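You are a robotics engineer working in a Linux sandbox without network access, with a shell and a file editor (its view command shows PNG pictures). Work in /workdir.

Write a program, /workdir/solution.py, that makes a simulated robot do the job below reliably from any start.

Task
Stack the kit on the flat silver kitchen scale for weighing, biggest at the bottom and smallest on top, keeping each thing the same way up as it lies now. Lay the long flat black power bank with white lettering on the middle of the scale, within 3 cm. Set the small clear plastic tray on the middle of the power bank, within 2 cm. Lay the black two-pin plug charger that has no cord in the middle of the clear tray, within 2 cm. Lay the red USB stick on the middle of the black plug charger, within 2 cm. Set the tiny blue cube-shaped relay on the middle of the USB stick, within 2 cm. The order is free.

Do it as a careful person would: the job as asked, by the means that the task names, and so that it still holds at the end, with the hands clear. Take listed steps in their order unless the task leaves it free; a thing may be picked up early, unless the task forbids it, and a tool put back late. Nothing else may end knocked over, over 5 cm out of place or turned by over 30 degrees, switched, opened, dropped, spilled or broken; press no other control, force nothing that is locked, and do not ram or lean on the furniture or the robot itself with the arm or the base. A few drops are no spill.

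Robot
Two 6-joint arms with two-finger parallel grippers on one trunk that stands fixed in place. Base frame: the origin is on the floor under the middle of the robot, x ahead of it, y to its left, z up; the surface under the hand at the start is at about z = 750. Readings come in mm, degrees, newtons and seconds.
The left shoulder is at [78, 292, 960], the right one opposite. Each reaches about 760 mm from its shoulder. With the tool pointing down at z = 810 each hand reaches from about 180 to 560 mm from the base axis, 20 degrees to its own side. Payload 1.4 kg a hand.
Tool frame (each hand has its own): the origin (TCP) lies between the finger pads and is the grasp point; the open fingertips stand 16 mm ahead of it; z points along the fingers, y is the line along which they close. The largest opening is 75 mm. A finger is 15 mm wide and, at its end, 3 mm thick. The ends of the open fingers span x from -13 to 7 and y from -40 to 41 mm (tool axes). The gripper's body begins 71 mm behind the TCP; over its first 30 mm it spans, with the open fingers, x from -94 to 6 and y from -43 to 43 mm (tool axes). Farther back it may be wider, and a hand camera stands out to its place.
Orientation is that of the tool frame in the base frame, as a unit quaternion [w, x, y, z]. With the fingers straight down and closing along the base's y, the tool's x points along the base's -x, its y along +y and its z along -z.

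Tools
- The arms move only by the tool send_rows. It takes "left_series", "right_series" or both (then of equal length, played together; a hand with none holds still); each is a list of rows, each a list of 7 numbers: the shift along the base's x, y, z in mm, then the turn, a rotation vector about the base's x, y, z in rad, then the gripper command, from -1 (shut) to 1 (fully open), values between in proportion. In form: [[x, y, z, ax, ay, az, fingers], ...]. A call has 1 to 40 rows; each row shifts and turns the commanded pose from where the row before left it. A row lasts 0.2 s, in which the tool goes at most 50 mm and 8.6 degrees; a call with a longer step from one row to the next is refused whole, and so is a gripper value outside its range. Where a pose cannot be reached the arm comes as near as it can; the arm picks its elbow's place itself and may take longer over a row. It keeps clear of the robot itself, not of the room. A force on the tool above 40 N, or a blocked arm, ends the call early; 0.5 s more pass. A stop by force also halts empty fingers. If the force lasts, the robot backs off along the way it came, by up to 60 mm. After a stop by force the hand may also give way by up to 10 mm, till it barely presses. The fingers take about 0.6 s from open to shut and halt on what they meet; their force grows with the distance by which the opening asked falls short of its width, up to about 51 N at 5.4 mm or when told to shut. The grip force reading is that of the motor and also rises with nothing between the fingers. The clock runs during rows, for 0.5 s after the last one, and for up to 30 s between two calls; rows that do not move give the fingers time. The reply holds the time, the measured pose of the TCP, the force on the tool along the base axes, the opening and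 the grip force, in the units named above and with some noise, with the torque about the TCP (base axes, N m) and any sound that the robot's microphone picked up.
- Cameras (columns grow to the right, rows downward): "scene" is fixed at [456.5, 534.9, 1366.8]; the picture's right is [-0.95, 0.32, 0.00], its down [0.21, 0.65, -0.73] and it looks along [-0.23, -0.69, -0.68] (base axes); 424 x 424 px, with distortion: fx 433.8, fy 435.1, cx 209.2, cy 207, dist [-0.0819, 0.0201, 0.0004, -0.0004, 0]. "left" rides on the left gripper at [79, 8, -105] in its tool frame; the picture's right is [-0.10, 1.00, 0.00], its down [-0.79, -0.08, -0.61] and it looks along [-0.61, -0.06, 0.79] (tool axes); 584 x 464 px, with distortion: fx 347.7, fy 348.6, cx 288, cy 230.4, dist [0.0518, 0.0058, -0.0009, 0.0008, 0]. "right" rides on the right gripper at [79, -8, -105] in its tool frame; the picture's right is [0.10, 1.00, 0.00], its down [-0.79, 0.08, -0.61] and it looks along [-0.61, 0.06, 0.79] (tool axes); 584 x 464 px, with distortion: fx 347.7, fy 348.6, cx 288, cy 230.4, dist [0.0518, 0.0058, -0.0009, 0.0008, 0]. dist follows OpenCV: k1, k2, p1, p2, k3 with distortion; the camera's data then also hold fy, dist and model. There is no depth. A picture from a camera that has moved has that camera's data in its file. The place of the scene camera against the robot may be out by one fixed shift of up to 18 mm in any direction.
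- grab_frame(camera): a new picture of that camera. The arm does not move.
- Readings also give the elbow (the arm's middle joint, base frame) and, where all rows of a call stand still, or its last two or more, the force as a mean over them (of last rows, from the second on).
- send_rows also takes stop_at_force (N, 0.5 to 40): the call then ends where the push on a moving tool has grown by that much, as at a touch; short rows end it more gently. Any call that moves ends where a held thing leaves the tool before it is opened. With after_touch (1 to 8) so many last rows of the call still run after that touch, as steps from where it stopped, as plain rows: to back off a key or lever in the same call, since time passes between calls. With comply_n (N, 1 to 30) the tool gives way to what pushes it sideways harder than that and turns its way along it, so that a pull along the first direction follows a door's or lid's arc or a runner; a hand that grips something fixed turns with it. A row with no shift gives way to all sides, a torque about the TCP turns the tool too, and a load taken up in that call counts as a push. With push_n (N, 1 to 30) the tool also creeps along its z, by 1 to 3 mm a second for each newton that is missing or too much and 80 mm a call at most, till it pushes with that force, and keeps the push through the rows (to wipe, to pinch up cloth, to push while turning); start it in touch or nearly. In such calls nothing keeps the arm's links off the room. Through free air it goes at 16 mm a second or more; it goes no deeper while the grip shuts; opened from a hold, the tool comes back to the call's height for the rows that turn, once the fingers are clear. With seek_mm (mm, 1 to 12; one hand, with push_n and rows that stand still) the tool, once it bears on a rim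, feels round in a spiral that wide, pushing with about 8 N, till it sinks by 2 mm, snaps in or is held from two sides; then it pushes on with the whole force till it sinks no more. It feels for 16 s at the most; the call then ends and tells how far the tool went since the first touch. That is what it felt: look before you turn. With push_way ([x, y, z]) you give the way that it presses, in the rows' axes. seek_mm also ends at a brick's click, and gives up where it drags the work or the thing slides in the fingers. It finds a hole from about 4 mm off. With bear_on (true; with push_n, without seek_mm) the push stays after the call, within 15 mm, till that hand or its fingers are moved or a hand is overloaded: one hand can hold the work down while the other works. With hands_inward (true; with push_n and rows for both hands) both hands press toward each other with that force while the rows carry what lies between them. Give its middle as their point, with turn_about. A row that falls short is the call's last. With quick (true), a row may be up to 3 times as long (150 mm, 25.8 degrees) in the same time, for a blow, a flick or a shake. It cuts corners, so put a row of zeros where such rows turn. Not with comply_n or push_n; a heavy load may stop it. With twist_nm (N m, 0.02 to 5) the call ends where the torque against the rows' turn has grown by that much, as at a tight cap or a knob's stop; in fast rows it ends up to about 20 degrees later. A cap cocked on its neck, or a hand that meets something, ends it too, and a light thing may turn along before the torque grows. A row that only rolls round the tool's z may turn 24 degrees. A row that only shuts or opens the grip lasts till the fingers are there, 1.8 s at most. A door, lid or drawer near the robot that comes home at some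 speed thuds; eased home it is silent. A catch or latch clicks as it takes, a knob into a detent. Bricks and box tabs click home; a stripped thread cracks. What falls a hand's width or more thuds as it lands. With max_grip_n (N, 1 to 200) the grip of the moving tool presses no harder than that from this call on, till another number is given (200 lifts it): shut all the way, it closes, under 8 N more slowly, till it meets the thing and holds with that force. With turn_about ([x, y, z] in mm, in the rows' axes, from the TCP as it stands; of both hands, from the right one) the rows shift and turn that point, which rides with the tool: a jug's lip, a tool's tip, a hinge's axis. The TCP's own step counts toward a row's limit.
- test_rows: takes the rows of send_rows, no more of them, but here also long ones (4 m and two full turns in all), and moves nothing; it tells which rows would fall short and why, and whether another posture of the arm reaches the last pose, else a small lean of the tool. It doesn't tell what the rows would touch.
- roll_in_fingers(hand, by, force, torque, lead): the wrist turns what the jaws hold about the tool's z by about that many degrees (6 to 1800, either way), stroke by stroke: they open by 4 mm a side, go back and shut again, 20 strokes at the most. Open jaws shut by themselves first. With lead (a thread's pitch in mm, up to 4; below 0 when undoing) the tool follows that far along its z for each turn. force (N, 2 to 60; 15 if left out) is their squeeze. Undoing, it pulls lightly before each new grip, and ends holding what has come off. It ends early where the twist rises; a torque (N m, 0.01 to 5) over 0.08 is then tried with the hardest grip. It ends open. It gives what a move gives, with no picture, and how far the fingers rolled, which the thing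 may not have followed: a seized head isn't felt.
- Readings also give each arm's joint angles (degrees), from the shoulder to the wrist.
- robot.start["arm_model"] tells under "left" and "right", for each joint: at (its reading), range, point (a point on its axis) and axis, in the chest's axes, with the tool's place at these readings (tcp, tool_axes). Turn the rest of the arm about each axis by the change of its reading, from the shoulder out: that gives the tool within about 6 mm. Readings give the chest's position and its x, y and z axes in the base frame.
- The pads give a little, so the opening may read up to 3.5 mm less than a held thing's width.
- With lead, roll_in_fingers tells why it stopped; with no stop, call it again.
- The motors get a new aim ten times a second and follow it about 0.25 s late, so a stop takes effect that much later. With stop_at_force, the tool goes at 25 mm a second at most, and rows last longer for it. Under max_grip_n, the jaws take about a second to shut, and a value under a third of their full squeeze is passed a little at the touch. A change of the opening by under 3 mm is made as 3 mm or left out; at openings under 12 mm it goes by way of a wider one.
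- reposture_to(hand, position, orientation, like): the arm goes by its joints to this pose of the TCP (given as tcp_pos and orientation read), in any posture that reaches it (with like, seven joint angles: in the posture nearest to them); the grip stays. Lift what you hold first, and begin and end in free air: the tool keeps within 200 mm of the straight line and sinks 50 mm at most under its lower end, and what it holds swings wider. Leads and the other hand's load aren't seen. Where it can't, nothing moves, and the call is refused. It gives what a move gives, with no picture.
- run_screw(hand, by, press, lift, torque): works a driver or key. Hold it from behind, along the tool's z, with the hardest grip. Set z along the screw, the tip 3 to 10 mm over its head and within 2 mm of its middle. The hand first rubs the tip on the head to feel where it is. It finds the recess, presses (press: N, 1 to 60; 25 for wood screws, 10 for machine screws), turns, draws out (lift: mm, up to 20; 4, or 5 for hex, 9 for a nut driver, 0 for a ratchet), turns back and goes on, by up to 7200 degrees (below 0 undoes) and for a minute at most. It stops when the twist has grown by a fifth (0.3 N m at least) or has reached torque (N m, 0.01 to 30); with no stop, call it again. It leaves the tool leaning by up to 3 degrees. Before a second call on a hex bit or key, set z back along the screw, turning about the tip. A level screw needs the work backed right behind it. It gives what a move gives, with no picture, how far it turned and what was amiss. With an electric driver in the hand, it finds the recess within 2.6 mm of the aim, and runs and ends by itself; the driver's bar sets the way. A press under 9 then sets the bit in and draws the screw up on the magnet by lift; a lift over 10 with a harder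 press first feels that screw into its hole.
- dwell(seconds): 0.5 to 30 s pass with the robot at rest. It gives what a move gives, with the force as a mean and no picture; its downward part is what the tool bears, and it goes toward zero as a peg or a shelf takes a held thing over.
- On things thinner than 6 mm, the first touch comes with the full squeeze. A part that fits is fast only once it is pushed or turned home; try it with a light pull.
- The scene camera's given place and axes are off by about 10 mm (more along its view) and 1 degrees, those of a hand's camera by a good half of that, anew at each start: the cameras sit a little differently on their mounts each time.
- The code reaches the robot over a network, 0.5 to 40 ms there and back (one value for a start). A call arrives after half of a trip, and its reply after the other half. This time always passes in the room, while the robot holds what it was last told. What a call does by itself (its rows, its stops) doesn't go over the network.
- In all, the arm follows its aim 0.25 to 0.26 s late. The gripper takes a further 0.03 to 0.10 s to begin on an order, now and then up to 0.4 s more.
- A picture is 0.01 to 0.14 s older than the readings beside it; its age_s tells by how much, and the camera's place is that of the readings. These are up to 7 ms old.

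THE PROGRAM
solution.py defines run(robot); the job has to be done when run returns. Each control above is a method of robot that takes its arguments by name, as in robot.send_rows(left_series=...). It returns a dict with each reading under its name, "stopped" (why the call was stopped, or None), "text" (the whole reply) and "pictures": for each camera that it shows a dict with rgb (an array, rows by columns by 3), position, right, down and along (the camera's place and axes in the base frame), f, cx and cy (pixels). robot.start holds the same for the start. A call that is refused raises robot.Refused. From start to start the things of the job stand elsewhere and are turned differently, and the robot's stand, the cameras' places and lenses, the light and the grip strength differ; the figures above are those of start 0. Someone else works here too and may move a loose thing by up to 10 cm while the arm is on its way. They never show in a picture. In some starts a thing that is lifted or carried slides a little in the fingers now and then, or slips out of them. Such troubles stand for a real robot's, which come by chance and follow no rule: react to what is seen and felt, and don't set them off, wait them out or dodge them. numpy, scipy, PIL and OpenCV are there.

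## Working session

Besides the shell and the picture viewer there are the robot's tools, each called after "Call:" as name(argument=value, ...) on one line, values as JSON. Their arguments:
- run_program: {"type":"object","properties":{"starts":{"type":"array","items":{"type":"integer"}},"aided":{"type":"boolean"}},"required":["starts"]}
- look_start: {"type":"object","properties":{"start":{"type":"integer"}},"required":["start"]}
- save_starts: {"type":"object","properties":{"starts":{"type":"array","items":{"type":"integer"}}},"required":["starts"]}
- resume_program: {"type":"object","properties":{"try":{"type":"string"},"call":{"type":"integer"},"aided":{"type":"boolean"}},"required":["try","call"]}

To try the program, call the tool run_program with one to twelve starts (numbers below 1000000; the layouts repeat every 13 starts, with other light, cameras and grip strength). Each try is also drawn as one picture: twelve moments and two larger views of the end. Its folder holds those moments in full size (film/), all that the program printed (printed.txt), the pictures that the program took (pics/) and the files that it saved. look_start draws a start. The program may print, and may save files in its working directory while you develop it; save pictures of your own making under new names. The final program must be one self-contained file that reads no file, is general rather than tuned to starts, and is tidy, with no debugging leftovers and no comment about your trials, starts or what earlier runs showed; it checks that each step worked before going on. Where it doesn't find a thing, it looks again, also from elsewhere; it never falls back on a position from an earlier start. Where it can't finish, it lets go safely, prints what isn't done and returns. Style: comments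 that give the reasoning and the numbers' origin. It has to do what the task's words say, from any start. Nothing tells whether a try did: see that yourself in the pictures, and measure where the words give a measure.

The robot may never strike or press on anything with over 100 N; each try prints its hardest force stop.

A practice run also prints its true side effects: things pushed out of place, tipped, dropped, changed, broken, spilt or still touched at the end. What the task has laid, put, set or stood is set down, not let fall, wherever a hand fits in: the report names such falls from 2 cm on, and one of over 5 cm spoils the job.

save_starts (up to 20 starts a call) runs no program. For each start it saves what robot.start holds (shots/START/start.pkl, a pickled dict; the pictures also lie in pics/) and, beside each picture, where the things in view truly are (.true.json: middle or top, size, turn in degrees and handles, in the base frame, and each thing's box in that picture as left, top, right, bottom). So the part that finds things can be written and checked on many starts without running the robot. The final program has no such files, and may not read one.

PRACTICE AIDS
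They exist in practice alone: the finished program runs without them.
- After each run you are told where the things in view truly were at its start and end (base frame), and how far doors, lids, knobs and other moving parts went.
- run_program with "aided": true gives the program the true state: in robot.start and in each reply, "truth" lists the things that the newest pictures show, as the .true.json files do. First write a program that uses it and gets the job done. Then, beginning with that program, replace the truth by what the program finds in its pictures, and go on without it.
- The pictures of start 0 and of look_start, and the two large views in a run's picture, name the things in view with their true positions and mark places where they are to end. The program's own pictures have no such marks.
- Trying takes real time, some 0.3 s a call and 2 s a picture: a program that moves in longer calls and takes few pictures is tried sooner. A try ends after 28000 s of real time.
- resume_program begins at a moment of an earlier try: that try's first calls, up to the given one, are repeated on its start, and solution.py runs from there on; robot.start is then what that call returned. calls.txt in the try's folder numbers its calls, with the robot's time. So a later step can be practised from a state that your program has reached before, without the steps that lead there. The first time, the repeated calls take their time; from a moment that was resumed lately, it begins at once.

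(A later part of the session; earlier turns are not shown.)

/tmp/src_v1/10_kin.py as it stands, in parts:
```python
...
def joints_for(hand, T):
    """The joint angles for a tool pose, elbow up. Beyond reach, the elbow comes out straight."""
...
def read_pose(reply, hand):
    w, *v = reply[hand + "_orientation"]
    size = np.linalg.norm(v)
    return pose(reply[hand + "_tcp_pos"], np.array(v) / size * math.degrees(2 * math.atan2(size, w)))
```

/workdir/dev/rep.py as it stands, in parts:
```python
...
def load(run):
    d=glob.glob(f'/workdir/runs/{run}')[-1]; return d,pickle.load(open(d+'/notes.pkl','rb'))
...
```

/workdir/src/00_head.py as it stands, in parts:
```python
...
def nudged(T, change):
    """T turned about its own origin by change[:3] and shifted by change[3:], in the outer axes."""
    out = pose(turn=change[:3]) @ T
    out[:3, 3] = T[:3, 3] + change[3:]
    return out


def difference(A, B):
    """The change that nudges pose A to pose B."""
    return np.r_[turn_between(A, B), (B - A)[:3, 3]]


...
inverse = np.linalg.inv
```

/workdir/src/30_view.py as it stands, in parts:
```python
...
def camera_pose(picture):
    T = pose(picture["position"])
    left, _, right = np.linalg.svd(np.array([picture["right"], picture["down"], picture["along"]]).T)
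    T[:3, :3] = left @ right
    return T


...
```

View /workdir/view/s.png

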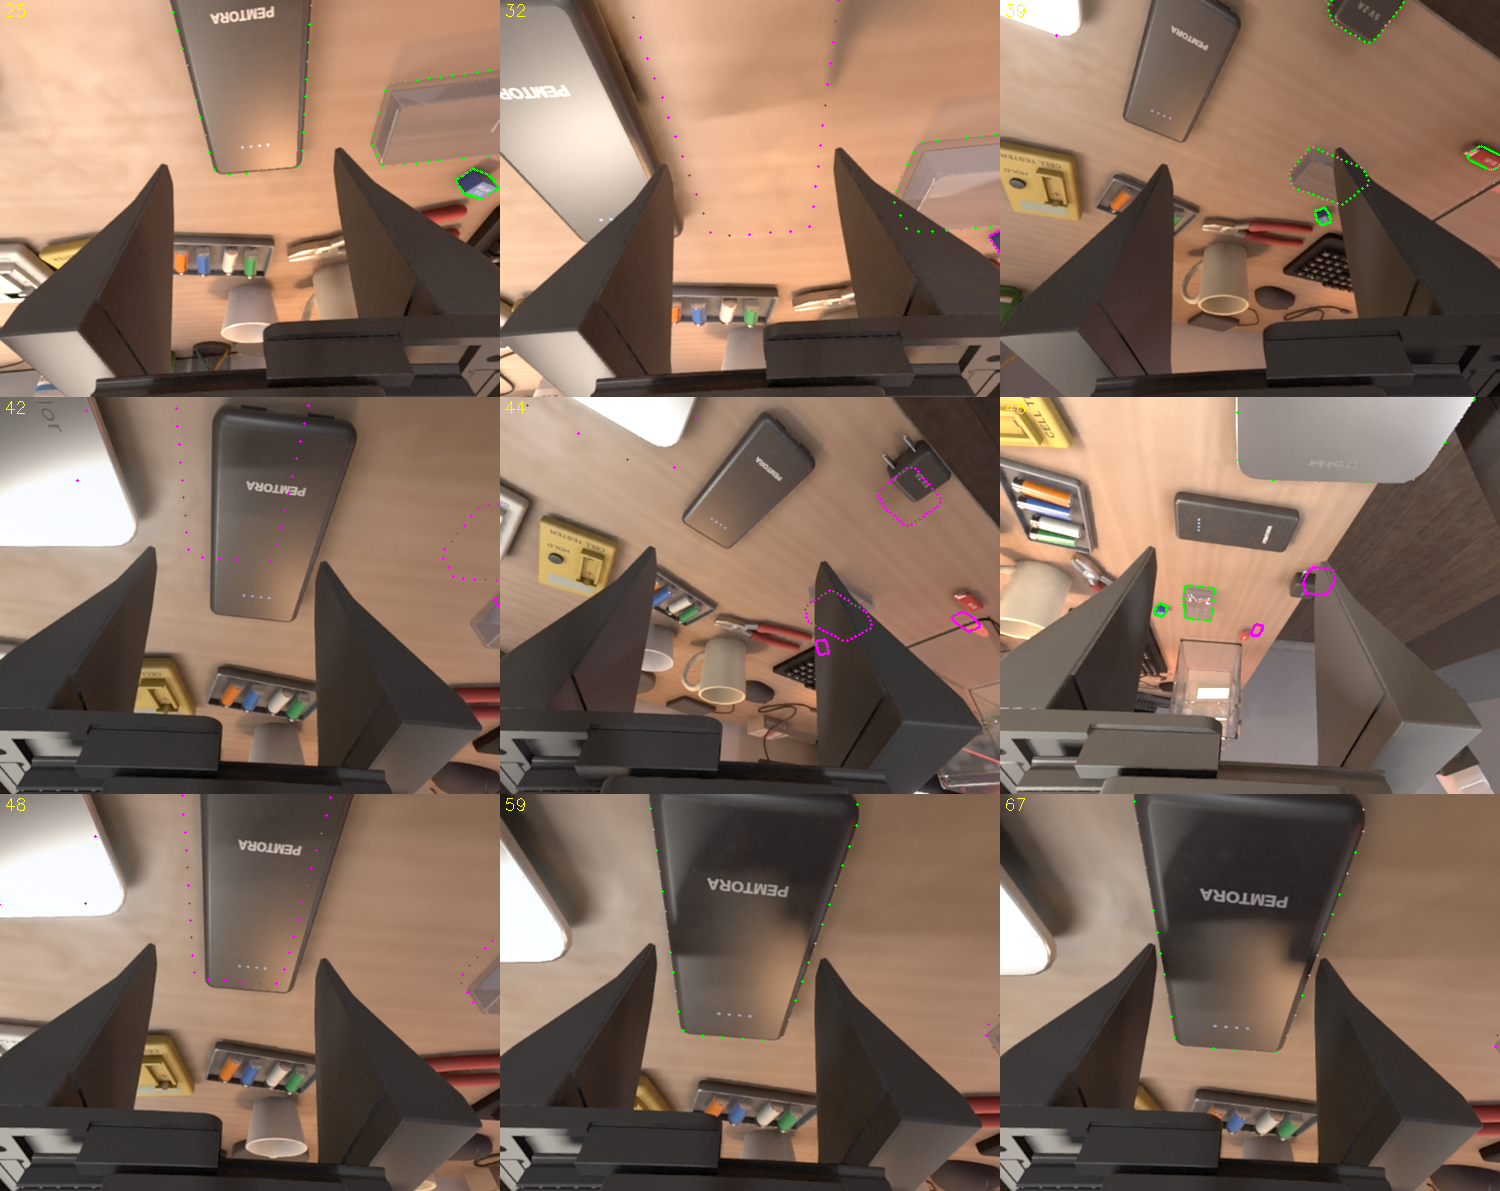

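```bash
cd /workdir && export OMP_NUM_THREADS=1 && cat > /tmp/s.py <<'E'
exec(open('/workdir/dev/rep.py').read().split("if __name__")[0])
def show(run,hand,a,b):
    d,N=load(run); L=pickle.load(open(d+'/log.pkl','rb'))
    T=read_pose(L[0][2],hand); M=inverse(T)@camera_pose(L[0][2]['pictures'][hand]); last=L[0][2]
    for i,(n,k,o) in enumerate(L):
        if n=='grab_frame' and k['camera']==hand and a<=i<=b: p=o['pictures'][hand]; print(i,'pic',difference(read_pose(last,hand),camera_pose(p)@inverse(M)),p.get('age_s'))
        if n!='send_rows' or hand+'_series' not in k: continue
        last=o
        for r in k[hand+'_series']: T=nudged(T,np.r_[np.degrees(r[3:6]),r[:3]])
        if o['stopped']: T=read_pose(o,hand)
        if a<=i<=b:
            q=joints_for(hand,read_pose(o,hand)); c=joints_for(hand,T)
            print(i,len(k[hand+'_series']),'t',o['time'],'q',q.round(1),'lead',(c-q).round(1),'p',np.array(o[hand+'_tcp_pos']),'F',np.array(o[hand+'_force']),o['stopped'] or '')
if __name__=='__main__': show(sys.argv[1],sys.argv[2],int(sys.argv[3]),int(sys.argv[4]))
E
cp /tmp/s.py dev/arm.py; python dev/arm.py 010_start6 right 40 68
```

```text
41 21 t 96.3 q [32.2 64.5 33.5 66.1  4.2 37.8] lead [ 0.2  1.7 -0.8  0.8  0.4  0.4] p [511.5   1.1 857.1] F [-12.1  -8.6  -1.6] 
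42 pic [-0.1   0.01 -0.07  0.12 -0.16 -0.46] 0.027
43 9 t 99.6 q [32.3 36.9 63.7 63.9 -2.5  4.4] lead [ 0.3 -0.7  0.6 -0.4 -0.2 -0.2] p [436.9 -49.1 941.9] F [7.1 4.5 1.7] 
44 pic [-0.05 -0.01 -0.    0.66 -0.53 -0.83] 0.028
45 14 t 105.5 q [ 11.2  44.1  52.3  76.  -25.8 -76.2] lead [-0.2  0.2  0.5 -0.5 -0.3 -0.2] p [ 519.8 -173.7  940.5] F [-4.4 -0.1 -1.3] 
46 pic [ 0.08 -0.07 -0.08  1.61  1.15 -0.09] 0.032
47 20 t 111.6 q [31.7 66.8 33.3 66.6  4.2 37.7] lead [ 0.3 -0.9  0.5 -0.4  0.6  0.5] p [508.6  -5.5 837. ] F [10.2  4.8  1.5] 
48 pic [-0.05 -0.05 -0.07 -0.08 -0.32 -0.4 ] 0.044
49 3 t 113.9 q [31.8 66.7 33.4 66.5  4.2 37.7] lead [ 0.3 -0.9  0.4 -0.3  0.6  0.5] p [508.5  -5.5 837. ] F [9.2 4.6 0. ] 
50 8 t 116.0 q [32.5 69.4 36.2 59.5  4.7 38.1] lead [ 0.2  0.2  0.9 -0.8  0.2  0.4] p [515.3   5.8 802.2] F [-8.1 -5.2  0.2] 
51 3 t 117.1 q [32.5 70.  36.5 59.1  4.7 38.2] lead [-0.  -0.3  0.2 -0.3 -0.2  0.1] p [514.5   4.8 795.2] F [3.3 1.1 0.5] 
52 3 t 118.2 q [32.4 69.4 36.4 59.5  4.4 38.2] lead [ 0.1 -1.1  0.2 -0.3 -0.   0.1] p [515.2   5.1 801.4] F [-2.1 -1.6 -0.6] 
53 3 t 119.3 q [32.5 69.2 37.1 58.4  4.5 38.2] lead [ 0.   0.5 -0.4  0.3 -0.  -0. ] p [516.2   6.7 800.1] F [4.9 3.2 1.6] 
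54 3 t 120.6 q [32.3 69.2 38.8 58.3  4.4 38.1] lead [ 0.1 -0.4 -1.5  0.6  0.   0. ] p [510.7   1.4 791.6] F [-7.4 -4.9 -1.6] 
55 3 t 121.7 q [32.5 68.  37.3 58.1  4.5 38.1] lead [ 0.  -0.2 -0.2 -0.1 -0.1  0.1] p [519.    9.1 810.5] F [-3.4 -2.3 -0.8] 
56 3 t 122.8 q [32.3 68.7 38.7 57.9  4.5 38.2] lead [ 0.1  0.7 -1.   0.6  0.   0. ] p [514.3   3.3 797.2] F [-9.  -6.5 -0.5] 
57 3 t 123.9 q [32.5 68.5 37.5 57.8  4.4 38.1] lead [ 0.1 -0.2 -0.1  0.1 -0.1  0.1] p [518.2   8.5 805. ] F [5.8 3.6 0.4] 
58 3 t 125.0 q [32.4 69.  39.6 57.6  4.4 38.2] lead [ 0.   0.6 -1.8  1.   0.1 -0.1] p [510.4   2.1 790. ] F [ 3.9  2.3 -0.2] 
59 pic [-0.04  0.06 -0.03 -0.07 -0.26 -0.54] 0.048
60 5 t 127.2 q [32.3 68.6 42.7 54.1  4.4 38.1] lead [-0.  -0.6 -0.3 -0.2 -0.1 -0.1] p [512.1   2.4 780.4] F [ 7.5  4.8 -1. ] 
61 3 t 128.3 q [32.4 68.8 42.1 54.   4.4 38.2] lead [-0.   0.8 -0.3 -0.  -0.   0. ] p [514.2   4.7 782. ] F [-7.6 -4.6  0.5] 
62 3 t 129.4 q [32.3 69.3 42.9 53.8  4.4 38.1] lead [-0.   0.5 -0.8  0.6 -0.  -0. ] p [510.5   1.5 773.6] F [1.7 1.8 0.4] 
63 3 t 130.6 q [32.4 68.6 41.2 54.4  4.5 38.2] lead [-0.1 -0.3  0.3 -0.3 -0.2 -0. ] p [516.3   5.9 787.2] F [ 7.1  4.9 -0.7] 
64 3 t 131.7 q [32.3 69.3 42.  54.6  4.5 38.1] lead [-0.1  0.7 -0.2  0.  -0.1 -0.1] p [510.9   1.9 777.1] F [-10.   -5.8   0.6] 
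65 3 t 132.8 q [32.3 69.4 41.4 54.6  4.4 38.1] lead [-0.1 -0.1 -0.  -0.4 -0.  -0. ] p [512.8   3.5 778.9] F [ 0.2 -1.  -0.5] 
66 3 t 133.9 q [32.3 69.3 41.7 54.8  4.4 38.1] lead [-0.1  0.3  0.  -0.2 -0.  -0.1] p [511.7   2.3 778.5] F [-6.1 -3.4 -0.1] 
67 pic [-0.02  0.04 -0.11 -0.21 -0.56 -0.23] 0.05
68 3 t 135.4 q [32.3 69.6 42.3 54.   4.4 38.1] lead [-0.1  0.7 -0.5  0.2 -0.1 -0.1] p [511.2   1.8 772.9] F [-1.5 -1.2  0.7] 
```

```bash
cd /workdir && wc -l src/*.py && cat src/00_head.py src/10_kin.py src/20_things.py
```

```text
   82 src/00_head.py
   58 src/10_kin.py
   86 src/20_things.py
  133 src/30_view.py
  335 src/40_world.py
  162 src/45_find.py
   87 src/50_arm.py
  211 src/60_plan.py
  300 src/70_job.py
 1454 total
"""Stack the kit on the kitchen scale: power bank, clear tray, charger, USB stick, relay.

The arms' readings are off by millimetres and degrees, so the program fits the outlines of the
things, and of its own fingers, in every picture. One filter holds the things' places together
with the errors of both arms and of all cameras. Things are stacked from the bottom up. What no
single arm can bring to the scale is passed on by way of a free spot on the desk.

Lengths are in mm. Angles are in degrees unless they are rotation vectors. Poses are 4 x 4 matrices.
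"""
import functools
import itertools
import math
from dataclasses import dataclass

import cv2
import numpy as np

DESK = 750.0
HANDS = ("left", "right")


class Trouble(Exception):
    """A step did not work; the text says which."""


# ---------------------------------------------------------------- poses

def pose(shift=(0, 0, 0), turn=(0, 0, 0)):
    """The pose with this place and this rotation vector (degrees)."""
    T = np.eye(4)
    T[:3, :3] = cv2.Rodrigues(np.radians(np.asarray(turn, float)))[0]
    T[:3, 3] = shift
    return T


def turn_between(A, B):
    """The rotation vector (degrees, outer axes) that turns pose A to pose B."""
    return np.degrees(cv2.Rodrigues(B[:3, :3] @ A[:3, :3].T)[0].ravel())


def nudged(T, change):
    """T turned about its own origin by change[:3] and shifted by change[3:], in the outer axes."""
    out = pose(turn=change[:3]) @ T
    out[:3, 3] = T[:3, 3] + change[3:]
    return out


def difference(A, B):
    """The change that nudges pose A to pose B."""
    return np.r_[turn_between(A, B), (B - A)[:3, 3]]


def shifted(T, shift):
    return pose(shift) @ T


def raised(T, height):
    return shifted(T, (0, 0, height))


def apply(T, points):
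    return np.asarray(points) @ T[:3, :3].T + T[:3, 3]


def yaw_of(T):
    return math.degrees(math.atan2(T[1, 0], T[0, 0]))


def level_pose(x, y, z, yaw):
    return pose((x, y, z), (0, 0, yaw))


def hand_turn(yaw, tilt=0.0, lean=0.0):
    """Fingers down with the camera behind them, looking along yaw. A tilt swings the fingertips
    forward, away from the camera; a lean swings them to the left."""
    return (pose(turn=(0, 0, yaw)) @ pose(turn=(lean, 0, 0)) @ pose(turn=(0, -tilt, 0))
            @ np.diag([-1.0, 1.0, -1.0, 1.0]))


inverse = np.linalg.inv


# ---------------------------------------------------------------- the arms' geometry

# From robot.start["arm_model"]: each of the six joints as its place in the link before it and its
# axis. Angles count from an arm that stands straight up, alike for both arms.
ARM_FOOT = {"left": (60.0, 300.0, 960.0), "right": (60.0, -300.0, 960.0)}
LINKS = (((0, 0, 0), 2), ((20, 0, 0), 1), ((0, 0, 264), 1), ((-60, 0, 245), 1), ((0, 0, 74), 0),
         ((0, 0, 0), 2))
WRIST_TO_TCP = (43.6, 0.0, 166.4)
# The joints' ranges, less a few degrees for corrections. The elbow is straight at 13.8 degrees.
JOINT_LOW = np.array([-120, -80, 30, -84, -80, -114])
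JOINT_HIGH = np.array([120, 112, 168, 84, 80, 114])


def link_poses(hand, joints):
    """The poses of the six joints and, last, of the tool."""
    T, out = pose(ARM_FOOT[hand]), []
    for (shift, axis), angle in zip(LINKS, joints):
        T = T @ pose(shift, np.eye(3)[axis] * angle)
        out.append(T)
    return out + [T @ pose(WRIST_TO_TCP)]


def joints_for(hand, T):
    """The joint angles for a tool pose, elbow up. Beyond reach, the elbow comes out straight."""
    wrist = T[:3, 3] - T[:3, :3] @ WRIST_TO_TCP - ARM_FOOT[hand]
    swing = math.atan2(wrist[1], wrist[0])
    outward = np.array([math.cos(swing), math.sin(swing), 0.0])
    across = np.array([-outward[1], outward[0], 0.0])
    x_axis, y_axis, z_axis = T[:3, :3].T
    pitch = math.atan2(z_axis @ outward, z_axis[2]) % (2 * math.pi)
    upper, fore, crank = 264.0, math.hypot(60, 245), math.atan2(60, 245)
    far = wrist @ outward - 20 - 74 * math.sin(pitch)
    high = wrist[2] - 74 * math.cos(pitch)
    bend = math.acos(np.clip((far ** 2 + high ** 2 - upper ** 2 - fore ** 2) / (2 * upper * fore), -1, 1))
    shoulder = math.atan2(far, high) - math.atan2(fore * math.sin(bend), upper + fore * math.cos(bend))
    hinge = outward * math.cos(pitch) - np.array([0, 0, math.sin(pitch)])
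    return np.degrees([swing, shoulder, bend + crank, pitch - shoulder - bend - crank,
                       -math.asin(z_axis @ across), math.atan2(-(y_axis @ hinge), x_axis @ hinge)])


@functools.lru_cache(64)
def hand_levers(hand, joints):
    """The lever (m) with which the hand's weight turns each joint."""
    *links, tool = link_poses(hand, joints)
    middle = apply(tool, (-30, 0, -100))
    return np.array([np.cross(middle - T[:3, 3], (0, 0, -0.001)) @ T[:3, axis] for T, (_, axis) in zip(links, LINKS)])


def within_range(joints, slack):
    return bool(np.all((joints >= JOINT_LOW - slack) & (joints <= JOINT_HIGH + slack)))


def read_pose(reply, hand):
    w, *v = reply[hand + "_orientation"]
    size = np.linalg.norm(v)
    return pose(reply[hand + "_tcp_pos"], np.array(v) / size * math.degrees(2 * math.atan2(size, w)))


# ---------------------------------------------------------------- the things

def rounded_box(half_length, half_width, low, high, corner, edge):
    """Points on a box whose upright corners and level edges are rounded with these two radii."""
    points = []
    for middle, up in ((low + edge, -1), (high - edge, 1)):
        for rise, around, x, y in itertools.product(np.radians([0, 30, 60, 90]), np.radians(range(0, 91, 18)),
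                                                    (1, -1), (1, -1)):
            radius = corner - edge + edge * math.cos(rise)
            points.append((x * (half_length - corner + radius * math.cos(around)),
                           y * (half_width - corner + radius * math.sin(around)),
                           middle + up * edge * math.sin(rise)))
    return np.array(points)


@dataclass(eq=False)
class Thing:
    """A thing's frame has its origin under the middle of its body, x along its length and z up."""
    name: str
    size: tuple             # length, width and height of the body, without pins or plug
    shape: tuple            # the rounded box that makes its outline in a picture
    shade: tuple            # weights of red, green and blue whose sum drops from inside the outline to outside
    tone: tuple             # its log brightness, redness and blueness against the wood beside it
    tone_spread: tuple
    deck: float             # the height at which it carries the next thing
    tolerance: float = 20   # how far from the middle of its support the task lets it lie
    grip_yaws: tuple = (0, 180)   # 0 and 180 close the fingers across it, 90 and 270 along it
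    tip_height: float = 2   # of the fingertips over its underside
    force: float = 15       # N, of the grip
    clear: bool = False
    prong_length: float = 0
    prongs: tuple = ()      # (y, z) of a line on a pin or the plug, and y of the bare desk on either side of it
    prong_votes: float = 0  # above zero where the pictures show the prongs at its +x end
    parent: object = None   # what carries it: another thing, a hand's name, or None for the desk
    anchor: object = None   # its pose on the parent, before the filter's correction; None while it is lost
    last: object = None     # its pose when it was lost

    def __post_init__(self):
        self.body = rounded_box(*self.shape)
        self.low, self.high = self.body.min(0), self.body.max(0)

    def along(self, share):
        """The pose on its underside that lies this share of the prongs' length from the middle, toward them."""
        return pose((share * math.copysign(self.prong_length, self.prong_votes), 0, 0))


def rests_on(thing):
    """The things under it."""
    return [thing.parent, *rests_on(thing.parent)] if isinstance(thing.parent, Thing) else []


def make_things():
    """The scale and the kit in the order of the stack. Sizes and colours are measured in pictures."""
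    return [
        Thing("kitchen scale", (220, 170, 18), (109.3, 84.1, 11.5, 18, 19, 1),
              None, (0, -0.18, 0.2), (2, 0.12, 0.12), deck=18),
        Thing("power bank", (140, 68, 16), (69.8, 33.8, 0, 15.9, 8, 5),
              (-1, 0, 0.35), (-0.65, -0.12, 0.14), (0.5, 0.13, 0.11), deck=16, tolerance=30, force=45),
        Thing("clear tray", (85, 50, 24), (42.3, 24.8, 0, 24, 5, 0.5),
              (-0.6, 0, 1), (-0.18, -0.07, 0.12), (0.18, 0.06, 0.06), deck=1.5, tip_height=4, force=12, clear=True),
        # The tray leaves the fingers no room beside the charger, so they take it by its ends, over the pins.
        Thing("plug charger", (43, 36, 24), (21.3, 17.7, 0, 23.5, 6, 3.4),
              (-1, 0, 0.35), (-0.7, -0.1, 0.12), (0.5, 0.13, 0.11), deck=24, grip_yaws=(90, 270), tip_height=15,
              force=25, prong_length=19, prongs=((9.7, 12, 3, 16), (-9.7, 12, -3, -16))),
        Thing("USB stick", (45, 18, 9), (22.2, 9.1, 0, 9.1, 3.9, 3.6),
              (0.4, -1, 0), (-0.25, 0.6, 0.11), (0.5, 0.28, 0.12), deck=9, tip_height=1.5,
              prong_length=13, prongs=((3, 6.8, -15, 15), (-3, 6.8, -15, 15))),
        Thing("relay", (19, 15.5, 15), (9.4, 7.7, 0, 15, 0.3, 0.3),
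              (-1, 0, 0.8), (-0.3, -0.48, 0.66), (0.55, 0.25, 0.28), deck=15, grip_yaws=(0, 90, 180, 270),
              tip_height=3, force=12),
    ]


# The tall clear box that stands on the left of the desk, with its lid: depth, width, height.
TALL_BOX = (150, 262, 212)

# A finger's outline as the hand's camera sees it, in tool axes with y counted from the pad (measured):
# root, knee, outer and inner corner of the tip, the tip's far corner, and the far edge's upper end.
FINGER = np.array([(10.3, 22.5, -53.6), (9.55, 6.66, -13.7), (8.35, 2.58, 15.1), (7.13, 0.2, 15.9),
                   (-4.34, -0.06, 14.6), (-48.3, 1.2, -38.2)])


def finger(width, side):
    return (FINGER + (0, width / 2, 0)) * (1, side, 1)
```

```bash
cd /workdir && cat src/30_view.py src/40_world.py
```

```text
# ---------------------------------------------------------------- one picture

def camera_pose(picture):
    T = pose(picture["position"])
    left, _, right = np.linalg.svd(np.array([picture["right"], picture["down"], picture["along"]]).T)
    T[:3, :3] = left @ right
    return T


def sample(image, pixels):
    """The image's values at pixels of any shape (..., 2); zero outside of it."""
    count = pixels.size // 2
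    sheet = np.zeros((count // 256 + 1, 256, 2), np.float32)    # remap wants the pixels laid out as a picture
    sheet.reshape(-1, 2)[:count] = pixels.reshape(-1, 2)
    values = cv2.remap(image, sheet, None, cv2.INTER_LINEAR)
    return values.reshape(-1, *image.shape[2:])[:count].reshape(pixels.shape[:-1] + image.shape[2:])


class View:
    """A picture with its lens. Points are in the camera's axes."""

    def __init__(self, camera, picture, joints):
        self.camera, self.picture, self.joints = camera, picture, joints
        self.rgb = cv2.GaussianBlur(picture["rgb"].astype(np.float32), (0, 0), 0.7)
        # Differences of logarithms change little with the light and with the camera's colour cast.
        red, green, blue = cv2.split(np.log(cv2.GaussianBlur(self.rgb, (0, 0), 0.8) + 4))
        self.tones = cv2.merge([green, red - green, blue - green])
        self.grain = 2.5 * np.median(np.abs(self.rgb - cv2.GaussianBlur(self.rgb, (0, 0), 1.2)))
        self.wood_tone = np.median(self.tones, axis=(0, 1))
        self.wood = np.zeros_like(green)                     # how much each pixel looks like the desk
        self.open = np.zeros(green.shape, np.uint8)          # 1 where the picture shows the room
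        self.open[4:-4, 4:-4] = 1

    def learn_wood(self, desk):
        """Most of the given points on the desk are bare wood. Shadows darken it but keep its hue."""
        pixels = self.pixels(desk)
        seen = sample(self.tones, pixels)[self.shows(pixels)]
        if len(seen):
            self.wood_tone = np.median(seen, axis=0)
            off = (self.tones - self.wood_tone - (-0.15, 0.03, 0)) / (0.9, 0.2, 0.13)
            self.wood = np.exp(-0.25 * np.square(np.square(off).sum(-1))).astype(np.float32)

    def likeness(self, thing, inner, outer, slack=1.0):
        """How well (0 to 1) the colour at the inner pixels fits the thing, against the wood at the outer
        pixels or, with None, against the picture's wood as a whole."""
        wood = self.wood_tone if outer is None else sample(self.tones, outer)
        off = (sample(self.tones, inner) - wood - thing.tone) / thing.tone_spread
        return np.exp(-0.5 * np.square(off / slack).sum(-1))

    def pixels(self, points):
        lens = self.picture
        depth = np.maximum(points[..., 2], 1)
        x, y = np.clip(points[..., 0] / depth, -3, 3), np.clip(points[..., 1] / depth, -3, 3)
        k1, k2, p1, p2, _ = lens["dist"]
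        r2 = x * x + y * y
        radial = 1 + r2 * (k1 + r2 * k2)
        return np.stack([lens["f"] * (x * radial + 2 * p1 * x * y + p2 * (r2 + 2 * x * x)) + lens["cx"],
                         lens["fy"] * (y * radial + 2 * p2 * x * y + p1 * (r2 + 2 * y * y)) + lens["cy"]], -1)

    def shows(self, pixels):
        return sample(self.open, pixels) > 0

    def mask_gripper(self, tool, width):
        """Shut out the hand's own fingers and all that lies behind their roots."""
        shapes = [np.array([(8, -90, -50), (8, 90, -50), (-60, 90, -90), (-60, -90, -90)])]
        for side in (1, -1):
            edge = finger(width, side)
            heel = edge[5] + (0, 0, -25)
            shapes += [edge[1:5], np.array([edge[0], edge[1], edge[4], edge[5], heel])]
        covered = np.zeros_like(self.open)
        for shape in shapes:
            cv2.fillConvexPoly(covered, cv2.convexHull(self.pixels(apply(tool, shape)).astype(np.int32)), 1)
        self.open[cv2.dilate(covered, np.ones((11, 11), np.uint8)) > 0] = 0

    def line(self, corners, count):
        """Points spaced evenly in the picture along a chain of corners: the points, their pixels,
        and the normals in the picture that point to the chain's left."""
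        rays = np.c_[corners[:, :2], np.ones(len(corners))] / np.maximum(corners[:, 2:], 1)
        along = np.r_[0, np.cumsum(np.linalg.norm(np.diff(rays[:, :2], axis=0), axis=1))]
        ends = []
        for part in (0.5, 0.51):
            at = np.array([np.interp((np.arange(count) + part) / count * along[-1], along, r) for r in rays.T]).T
            ends.append(np.c_[at[:, :2], np.ones(count)] / at[:, 2:])
        pixels = self.pixels(ends[0])
        step = self.pixels(ends[1]) - pixels
        step /= np.linalg.norm(step, axis=1, keepdims=True) + 1e-12
        return ends[0], pixels, step[:, ::-1] * (1, -1)

    def outline(self, body, count=None):
        """The same for the rim of a convex body, with the normals pointing outward."""
        flat = (body[:, :2] / np.maximum(body[:, 2:], 1)).astype(np.float32)
        ring = cv2.convexHull(flat, returnPoints=False)[:, 0]
        count = count or int(np.clip(cv2.arcLength(flat[ring], True) * self.picture["f"] / 5, 16, 160))
        return self.line(body[np.r_[ring, ring[0]]], count)

    def edge_profiles(self, pixels, normals, shade, reach):
        """Half-pixel steps along each normal, and at each the merit of an edge there (0.5 for a faint one,
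        3 at the most) and its exact place. The given shade counts most, but gloss can turn it round."""
        steps = np.arange(-math.ceil(reach) - 1, math.ceil(reach) + 1.1, 0.5)
        spots = pixels[:, None] + normals[:, None] * steps[:, None]
        across = normals[:, None, ::-1] * (1, -1)
        profile = sum(sample(self.rgb, spots + across * k) for k in (-2, -0.7, 0.7, 2)) / 4
        fall = profile[:, :-2] - profile[:, 2:]
        size = np.linalg.norm(fall, axis=2)
        fall = 0.6 * size if shade is None else np.maximum(fall @ np.array(shade, np.float32), 0.3 * size)
        before, top, after = fall[:, :-2], fall[:, 1:-1], fall[:, 2:]
        peak = (top >= before) & (top > after) & self.shows(spots[:, 2:-2])
        strength = np.minimum(peak * top / np.hypot(0.02 * (profile[:, 2:-2].mean(2) + 20), self.grain), 9)
        places = steps[2:-2] + 0.25 * np.clip((before - after) / np.minimum(before - 2 * top + after, -1e-6), -1, 1)
        return steps[2:-2], strength ** 3.5 / (strength ** 3 + 1), places

    def edges(self, pixels, normals, shade, reach):
        """For each pixel, how far along its normal the best edge within reach lies, and how sure (0 to 1) it is."""
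        steps, merit, places = self.edge_profiles(pixels, normals, shade, reach)
        best = np.arange(len(pixels)), (merit * np.exp(-0.5 * (steps / reach) ** 2)).argmax(1)
        return places[best], np.minimum(merit[best], 1)


def pixel_slopes(view, points, origin):
    """How the points' pixels move (n x 2 x 6) as their body is nudged about its origin."""
    moves = [np.cross(np.radians(axis), points - origin) for axis in np.eye(3)] + list(np.eye(3))
    return np.stack([(view.pixels(points + 0.01 * move) - view.pixels(points)) / 0.01 for move in moves], -1)


def behind(points, T, thing):
    """Which points (camera axes) are hidden by a thing that has the pose T in the camera."""
    back = inverse(T)
    eye, ray = back[:3, 3], apply(back, points) - back[:3, 3] + 1e-9
    low, high = (thing.low - (1, 1, -1) - eye) / ray, (thing.high + (1, 1, 0.5) - eye) / ray
    enter, leave = np.minimum(low, high).max(1), np.maximum(low, high).min(1)
    return (enter < leave) & (enter < 1) & (leave > 0)


# ---------------------------------------------------------------- what is known of the room

# What may be wrong in an arm's readings, as (expected values, standard deviations). Poses are a turn in
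# degrees and a shift. The sizes come from fitting this model to pictures of things at known places.
ARM_ERRORS = {
    "foot": ([0, -0.7, 0, 0, 0, 0], [0.6, 0.7, 0.6, 15, 15, 15]),
    "joints": ([0] * 6, [0.5, 0.7, 0.7, 3, 3, 3]),
    "sag": ([0, 1.5, 0.4, 8, 7.5, 0], [0.01, 0.8, 0.8, 3, 3, 3]),     # degrees per metre of the hand's lever
    "mount": ([0] * 6, [0.4, 0.4, 0.4, 6, 6, 6]),
    "rest": ([0] * 6, [0.12, 0.12, 0.12, 0.6, 0.6, 0.6]),      # unexplained; changes as the arm moves
}
SCENE_ERRORS = ([0] * 6, [1, 1, 1, 12, 12, 12])
MATCH = 0.5    # the share of an outline that has to lie on edges for the thing to count as seen there


def point_weight(pixels):
    """Errors along one outline hang together, so it counts as 25 points at the most."""
    return min(1, 5 / math.sqrt(len(pixels)))


class World:
    """A Kalman filter over the errors of the arms and cameras and the poses of the things."""

    def __init__(self, start, arms):
        self.arms, self.things = arms, make_things()
        self.scene = camera_pose(start["pictures"]["scene"])
        self.mounts = {h: inverse(read_pose(start, h)) @ camera_pose(start["pictures"][h]) for h in HANDS}
        self.last_looked = {h: arms[h].joints for h in HANDS}
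        priors = {(h, part): prior for h in HANDS for part, prior in ARM_ERRORS.items()}
        priors["scene"] = SCENE_ERRORS
        priors.update({thing: ([0] * 6, [1] * 6) for thing in self.things})
        self.slot = {key: slice(6 * i, 6 * i + 6) for i, key in enumerate(priors)}
        self.state = np.concatenate([mean for mean, _ in priors.values()]).astype(float)
        self.cov = np.diag(np.concatenate([spread for _, spread in priors.values()]) ** 2.0)
        # However wrong the joints are, the fingertips lie within some millimetres of their reading.
        for hand in HANDS:
            joints = joints_for(hand, shifted(hand_turn(0), (380, ARM_FOOT[hand][1] * 0.7, 850)))
            (T,), (slopes,) = self.linearised(lambda x: [self.tool(hand, x, joints)], self.state)
            miss = (link_poses(hand, joints)[-1] - T)[:3, 3]
            self.state, self.cov = self.corrected(self.state, slopes[3:] / 8, miss / 8)

    # -- poses, for the best estimate or for another state x

    def tool(self, hand, x=None, joints=None):
        """Where the tool truly is when the joints read so (as they do now, if left out)."""
        x = self.state if x is None else x
        joints = self.arms[hand].joints if joints is None else joints
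        foot, offsets, sag, _, rest = (x[self.slot[hand, part]] for part in ARM_ERRORS)
        T = link_poses(hand, joints + offsets + sag * hand_levers(hand, tuple(joints)))[-1]
        base = pose(ARM_FOOT[hand])
        return nudged(nudged(base, foot) @ inverse(base) @ T, rest)

    def joints_to_read(self, hand, T):
        """What the joints have to read for the tool to be truly at T."""
        foot, offsets, sag, _, rest = (self.state[self.slot[hand, part]] for part in ARM_ERRORS)
        base = pose(ARM_FOOT[hand])
        joints = joints_for(hand, base @ inverse(nudged(base, foot)) @ nudged(T, -rest)) - offsets
        return joints - sag * hand_levers(hand, tuple(joints))

    def mount(self, hand, x):
        return nudged(self.mounts[hand], x[self.slot[hand, "mount"]])

    def camera(self, view, x=None):
        x = self.state if x is None else x
        if view.camera == "scene":
            return nudged(self.scene, x[self.slot["scene"]])
        return self.tool(view.camera, x, view.joints) @ self.mount(view.camera, x)

    def frame(self, carrier, x=None):
        """The pose of a thing, of a hand's tool, or (None) of the room."""
        x = self.state if x is None else x
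        if carrier is None:
            return np.eye(4)
        if carrier in HANDS:
            return self.tool(carrier, x)
        return self.frame(carrier.parent, x) @ carrier.anchor @ nudged(np.eye(4), x[self.slot[carrier]])

    def bounds(self, thing):
        """The pose and size of the box round the whole thing, with its pins or plug."""
        length, width, height = thing.size
        return self.frame(thing) @ thing.along(0.5), (length + thing.prong_length, width, height)

    @property
    def known(self):
        return [thing for thing in self.things if thing.anchor is not None]

    # -- the filter

    def linearised(self, poses_for, x):
        """Some poses at the state x, and for each how it changes with the state (6 x n)."""
        poses = poses_for(x)
        slopes = [[difference(A, B) / 0.02 for A, B in zip(poses, poses_for(x + step))]
                  for step in np.eye(len(x)) * 0.02]
        return poses, np.transpose(slopes, (1, 2, 0))

    def corrected(self, x, slopes, misses):
        """State and covariance after measurements of unit variance that were linearised at x."""
        information = slopes.T @ slopes
        cov = np.linalg.solve(np.eye(len(x)) + self.cov @ information, self.cov)
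        cov = (cov + cov.T) / 2
        return self.state + cov @ slopes.T @ (misses + slopes @ (x - self.state)), cov

    def loosen(self, key, spread, keep=1.0):
        """Keep that share of a part of the state and add fresh doubt to it."""
        slot = self.slot[key]
        self.state[slot] *= keep
        self.cov[slot] *= keep
        self.cov[:, slot] *= keep
        self.cov[slot, slot] += np.diag(np.square(spread))

    def put(self, thing, parent, T, spread):
        """Forget where the thing was: it is at T, carried by the parent."""
        thing.parent, thing.anchor = parent, inverse(self.frame(parent)) @ T
        self.loosen(thing, spread, keep=0.0)

    def lose(self, thing):
        """Where the thing is, and what lay on it, is no longer known."""
        for above in self.known:
            if above.parent is thing:
                self.lose(above)
        thing.last, thing.parent, thing.anchor = self.frame(thing), None, None

    def spotted(self, thing, support, T, view):
        """A search found the thing at T. That holds against the camera, wherever this truly is."""
        self.put(thing, support, T, (0.05, 0.05, 10, 50, 50, 0.05))
        (seen,), (slopes,) = self.linearised(
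            lambda x: [inverse(self.camera(view, x)) @ self.frame(thing, x)], self.state)
        across = slopes[3:5] - np.outer(seen[:2, 3] / seen[2, 3], slopes[5])
        self.state, self.cov = self.corrected(self.state, across / 2.5, np.zeros(2))

    # -- pictures

    def view(self, camera, picture):
        """Make a picture that was just taken ready for use."""
        view = View(camera, picture, self.arms[camera].joints if camera in HANDS else None)
        if camera in HANDS:
            # The unexplained error is a new one after some 30 degrees of travel in the joints.
            keep = math.exp(-np.abs(view.joints - self.last_looked[camera]).sum() / 30) * 0.97
            self.loosen((camera, "rest"), np.array(ARM_ERRORS["rest"][1]) * math.sqrt(1 - keep ** 2), keep)
            self.last_looked[camera] = view.joints
            if not self.knows_mount(camera):
                self.fit_fingers(view)
            view.mask_gripper(inverse(self.mount(camera, self.state)), self.arms[camera].width)
        strip = np.mgrid[390:570:6, -560:400:6, DESK:DESK + 1].reshape(3, -1).T
        view.learn_wood(apply(inverse(self.camera(view)), strip))
        return view

    def knows_mount(self, hand):
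        return np.diag(self.cov)[self.slot[hand, "mount"]].sum() < 20

    def fit_fingers(self, view):
        """The fingers are fixed to the tool, so their outline tells how the camera sits on it."""
        hand = view.camera

        def outline(tool):
            lines = []
            for side in (1, -1):
                edge = apply(tool, finger(self.arms[hand].width, side))
                for i, first, last, count in ((0, 0.25, 0.97, 16), (1, 0.08, 0.92, 10), (2, 0.2, 0.8, 2),
                                              (3, 0.2, 0.85, 5), (4, 0.02, 0.6, 22)):
                    ends = np.array([edge[i] + (edge[i + 1] - edge[i]) * part for part in (first, last)])
                    lines.append(view.line(ends[::-side], count))
            return [np.concatenate(part) for part in zip(*lines)]

        x, slot = self.state.copy(), self.slot[hand, "mount"]
        if not self.knows_mount(hand):
            points, _, normals = outline(inverse(self.mount(hand, x)))
            shifts = np.mgrid[-18:19:1.5, -18:19:1.5, -21:22:3].reshape(3, -1).T
            pixels = view.pixels(points - shifts[:, None])
            red = cv2.GaussianBlur(view.tones[..., 0] + view.tones[..., 1], (0, 0), 1)
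            score = np.tanh(3 * (sample(red, pixels + 3 * normals) - sample(red, pixels - 3 * normals)))
            best = shifts[(score * view.shows(pixels)).mean(1).argmax()]
            x[slot][3:] += self.mount(hand, x)[:3, :3] @ best
        for reach in (6, 4, 2, 2):
            (tool,), (slopes,) = self.linearised(lambda x: [inverse(self.mount(hand, x))], x)
            points, pixels, normals = outline(tool)
            offsets, sure = view.edges(pixels, normals, (-1, -0.3, 0), reach)
            rows = np.einsum("nij,ni->nj", pixel_slopes(view, points, tool[:3, 3]), normals) @ slopes
            weights = 0.7 * (sure > 0.9) / np.hypot(1, offsets / (reach / 4))
            x, cov = self.corrected(x, rows * weights[:, None], offsets * weights)
        share = np.mean((np.abs(offsets) < 1) & (sure > 0.9))
        if share > 0.7:
            self.state, self.cov = x, cov
        return share

    def _outlines(self, view, things, x):
        """For each thing, the part of its outline that the picture should show: pixels, normals,
        the pixels' slopes against the state, and the share of the whole outline."""
        def in_camera(x):
            back = inverse(self.camera(view, x))
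            return [back @ self.frame(thing, x) for thing in self.known]

        poses, slopes = (dict(zip(self.known, part)) for part in self.linearised(in_camera, x))
        found = {}
        for thing in things:
            body = apply(poses[thing], thing.body)
            if body[:, 2].min() < 20:
                continue
            points, pixels, normals = view.outline(body)
            seen = view.shows(pixels)
            for other in self.known:
                if other is not thing and not other.clear and other is not thing.parent:
                    seen &= ~behind(points, poses[other], other)
            if seen.sum() >= 8:
                moves = pixel_slopes(view, points[seen], poses[thing][:3, 3]) @ slopes[thing]
                found[thing] = pixels[seen], normals[seen], moves, seen.mean()
        return found

    def _rough_match(self, view, things):
        """A state that brings the outlines near their places: the best on a grid along the three
        directions in which the doubt of the state moves them the most."""
        outlines = self._outlines(view, [thing for thing in things if thing.parent is None], self.state)
        if not outlines:
            return self.state
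        root = np.linalg.cholesky(self.cov + 1e-9 * np.eye(len(self.cov)))
        moves = np.concatenate([m.reshape(-1, len(root)) / math.sqrt(len(m) * len(outlines))
                                for _, _, m, _ in outlines.values()]) @ root
        _, spreads, ways = np.linalg.svd(moves, full_matrices=False)
        grid = np.array(list(itertools.product(*[np.linspace(-3.5, 3.5, 2 * int(s * 3.5 / 3) + 1) * (s > 6 / 7)
                                                 for s in spreads[:3]])))
        changes = root @ ways[:3].T
        score = -0.015 * np.square(grid).sum(1)
        for thing, (pixels, normals, moves, share) in outlines.items():
            few = slice(None, None, max(1, len(pixels) // 24))
            spots = pixels[few] + np.einsum("nik,gk->gni", moves[few] @ changes, grid)
            inner, outer = spots - 3 * normals[few], spots + 4 * normals[few]
            score += share * (view.likeness(thing, inner, outer) * view.shows(inner) * view.shows(outer)).mean(1)
        return self.state + changes @ grid[score.argmax()]

    def _edge_match(self, view, things, x):
        """Draw many states from the doubt, pull the outlines of each onto the nearest edges and keep the
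        best. A single pull would often end on a wrong edge, of which clear and glossy things have many."""
        outlines = self._outlines(view, things, x)
        if not outlines:
            return x
        root = np.linalg.cholesky(self.cov + 1e-9 * np.eye(len(x)))
        slopes = np.concatenate([np.einsum("nij,ni->nj", moves, normals) for _, normals, moves, _ in outlines.values()]) @ root
        weights = np.concatenate([np.full(len(pixels), point_weight(pixels)) for pixels, *_ in outlines.values()])
        ways = np.linalg.svd(slopes * weights[:, None], full_matrices=False)[2][:14]
        slopes, start = slopes @ ways.T, ways @ np.linalg.solve(root, x - self.state)
        reach = min(4 + 3 * np.linalg.norm(slopes, axis=1).max(), 45)
        profiles = [view.edge_profiles(pixels, normals, thing.shade, reach) for thing, (pixels, normals, *_) in outlines.items()]
        steps, merit = profiles[0][0], np.concatenate([profile[1] for profile in profiles])

        def at(table, states):
            index = np.clip(np.rint(2 * ((states - start) @ slopes.T - steps[0])), 0, len(steps) - 1)
            return table[np.arange(len(table)), index.astype(int)]

        draws = np.random.default_rng(0).normal(size=(600, len(start))) * np.linspace(0, 1.3, 600)[:, None]
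        states = draws + start * (np.arange(600) % 2)[:, None]
        for blur, keep in ((3, 150), (1.8, 50), (1, 1)):
            kernel = np.exp(-0.5 * ((steps[:, None] - steps) / blur) ** 2)
            nearness = merit @ kernel + 0.15
            pull = merit @ (kernel * (steps[:, None] - steps)) / nearness
            gain = weights ** 2 / blur ** 2
            inverse_stiffness = inverse(slopes.T * gain @ slopes + np.eye(len(start)))
            for _ in range(4):
                states = states + (at(pull, states) * gain @ slopes - states) @ inverse_stiffness
            scores = np.log(at(nearness, states)) @ weights ** 2 - np.square(states).sum(1)
            states = states[np.argsort(-scores)[:keep]]
        return x + root @ ways.T @ (states[0] - start)

    def _fine_match(self, view, things, x):
        """Bring the outlines onto the edges. Returns the state, its covariance and, for each thing, the
        share of its outline in view and the share of that which lies on an edge."""
        x, cov, shares = self._edge_match(view, things, x), self.cov, {}
        for reach in (3, 2, 2):
            rows, misses, shares = [], [], {}
            for thing, (pixels, normals, moves, seen) in self._outlines(view, things, x).items():
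                offsets, sure = view.edges(pixels, normals, thing.shade, reach)
                weights = point_weight(pixels) * sure / np.hypot(0.7, offsets / (reach / 2.5))
                rows.append(np.einsum("nij,ni->nj", moves, normals) * weights[:, None])
                misses.append(offsets * weights)
                shares[thing] = seen, np.mean(sure * np.exp(-0.5 * (offsets / 1.2) ** 2))
            if rows:
                x, cov = self.corrected(x, np.concatenate(rows), np.concatenate(misses))
        return x, cov, shares

    def fit(self, view, things=None):
        """Fit the things' outlines to the picture and learn from those that match. Returns the shares
        of all that the picture should show."""
        things, report = self.known if things is None else things, {}
        while things:
            x, cov, shares = self._fine_match(view, things, self._rough_match(view, things))
            report.update(shares)
            if all(matched >= MATCH for _, matched in shares.values()):
                self.state, self.cov = x, cov
                for thing in shares:
                    self._vote_on_prongs(view, thing)
                break
            things = sorted(shares, key=lambda thing: shares[thing][1])[1:]
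        return report

    def allow_for_move(self, view, thing, spread):
        """Add that much doubt to the thing's pose, if its outline then matches clearly better."""
        def share():
            return self._fine_match(view, [thing], self.state)[2].get(thing, (0, 1))[1]

        still, cov = share(), self.cov.copy()
        self.loosen(thing, spread)
        if still < 0.9 and share() > max(still + 0.08, MATCH + 0.1):
            return True
        self.cov = cov
        return False

    def adopt(self, thing, support, T, view):
        """Take over what a search found, if the outline bears it out. A search can't tell the yaw of a
        nearly square thing, so several are tried."""
        before, trials = (self.state.copy(), self.cov.copy(), thing.parent, thing.anchor, thing.prong_votes), []
        for yaw in range(0, 180, 30) if thing.size[0] < 1.25 * thing.size[1] else [0]:
            self.spotted(thing, support, T @ pose(turn=(0, 0, yaw)), view)
            x, cov, shares = self._fine_match(view, [thing], self.state)
            trials.append((shares.get(thing, (0, 0))[1], (x, cov, support, thing.anchor, 0.0)))
            self.state, self.cov = before[0].copy(), before[1].copy()
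        share, after = max(trials, key=lambda trial: trial[0])
        self.state, self.cov, thing.parent, thing.anchor, thing.prong_votes = after if share >= MATCH else before
        if share >= MATCH:
            self._vote_on_prongs(view, thing)
        return share >= MATCH

    def _vote_on_prongs(self, view, thing):
        """At the end that has the pins or the plug, their lines differ from what lies on both sides."""
        if not thing.prongs or (thing.parent is not None and abs(thing.prong_votes) > 0.5):
            return
        T = inverse(self.camera(view)) @ self.frame(thing)
        lengths = thing.size[0] / 2 + thing.prong_length * np.linspace(0.3, 0.85, 6)
        pixels = view.pixels(apply(T, [[[(end * x, y, z) for y in (middle, *sides)]
                                        for x in lengths for middle, z, *sides in thing.prongs] for end in (1, -1)]))
        tones = sample(view.tones, pixels) * (1, 3, 3)
        ridge = ((tones[:, :, 0] - tones[:, :, 1]) * (tones[:, :, 0] - tones[:, :, 2])).sum(-1)
        # Bare wood has no ridges at all, so an end that is hidden counts as a faint one.
        plus, minus = np.where(view.shows(pixels).all(2), np.sqrt(np.clip(ridge, 0, 0.25)), 0.12).mean(1)
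        thing.prong_votes += (plus - minus) * 200 / T[2, 3]
```

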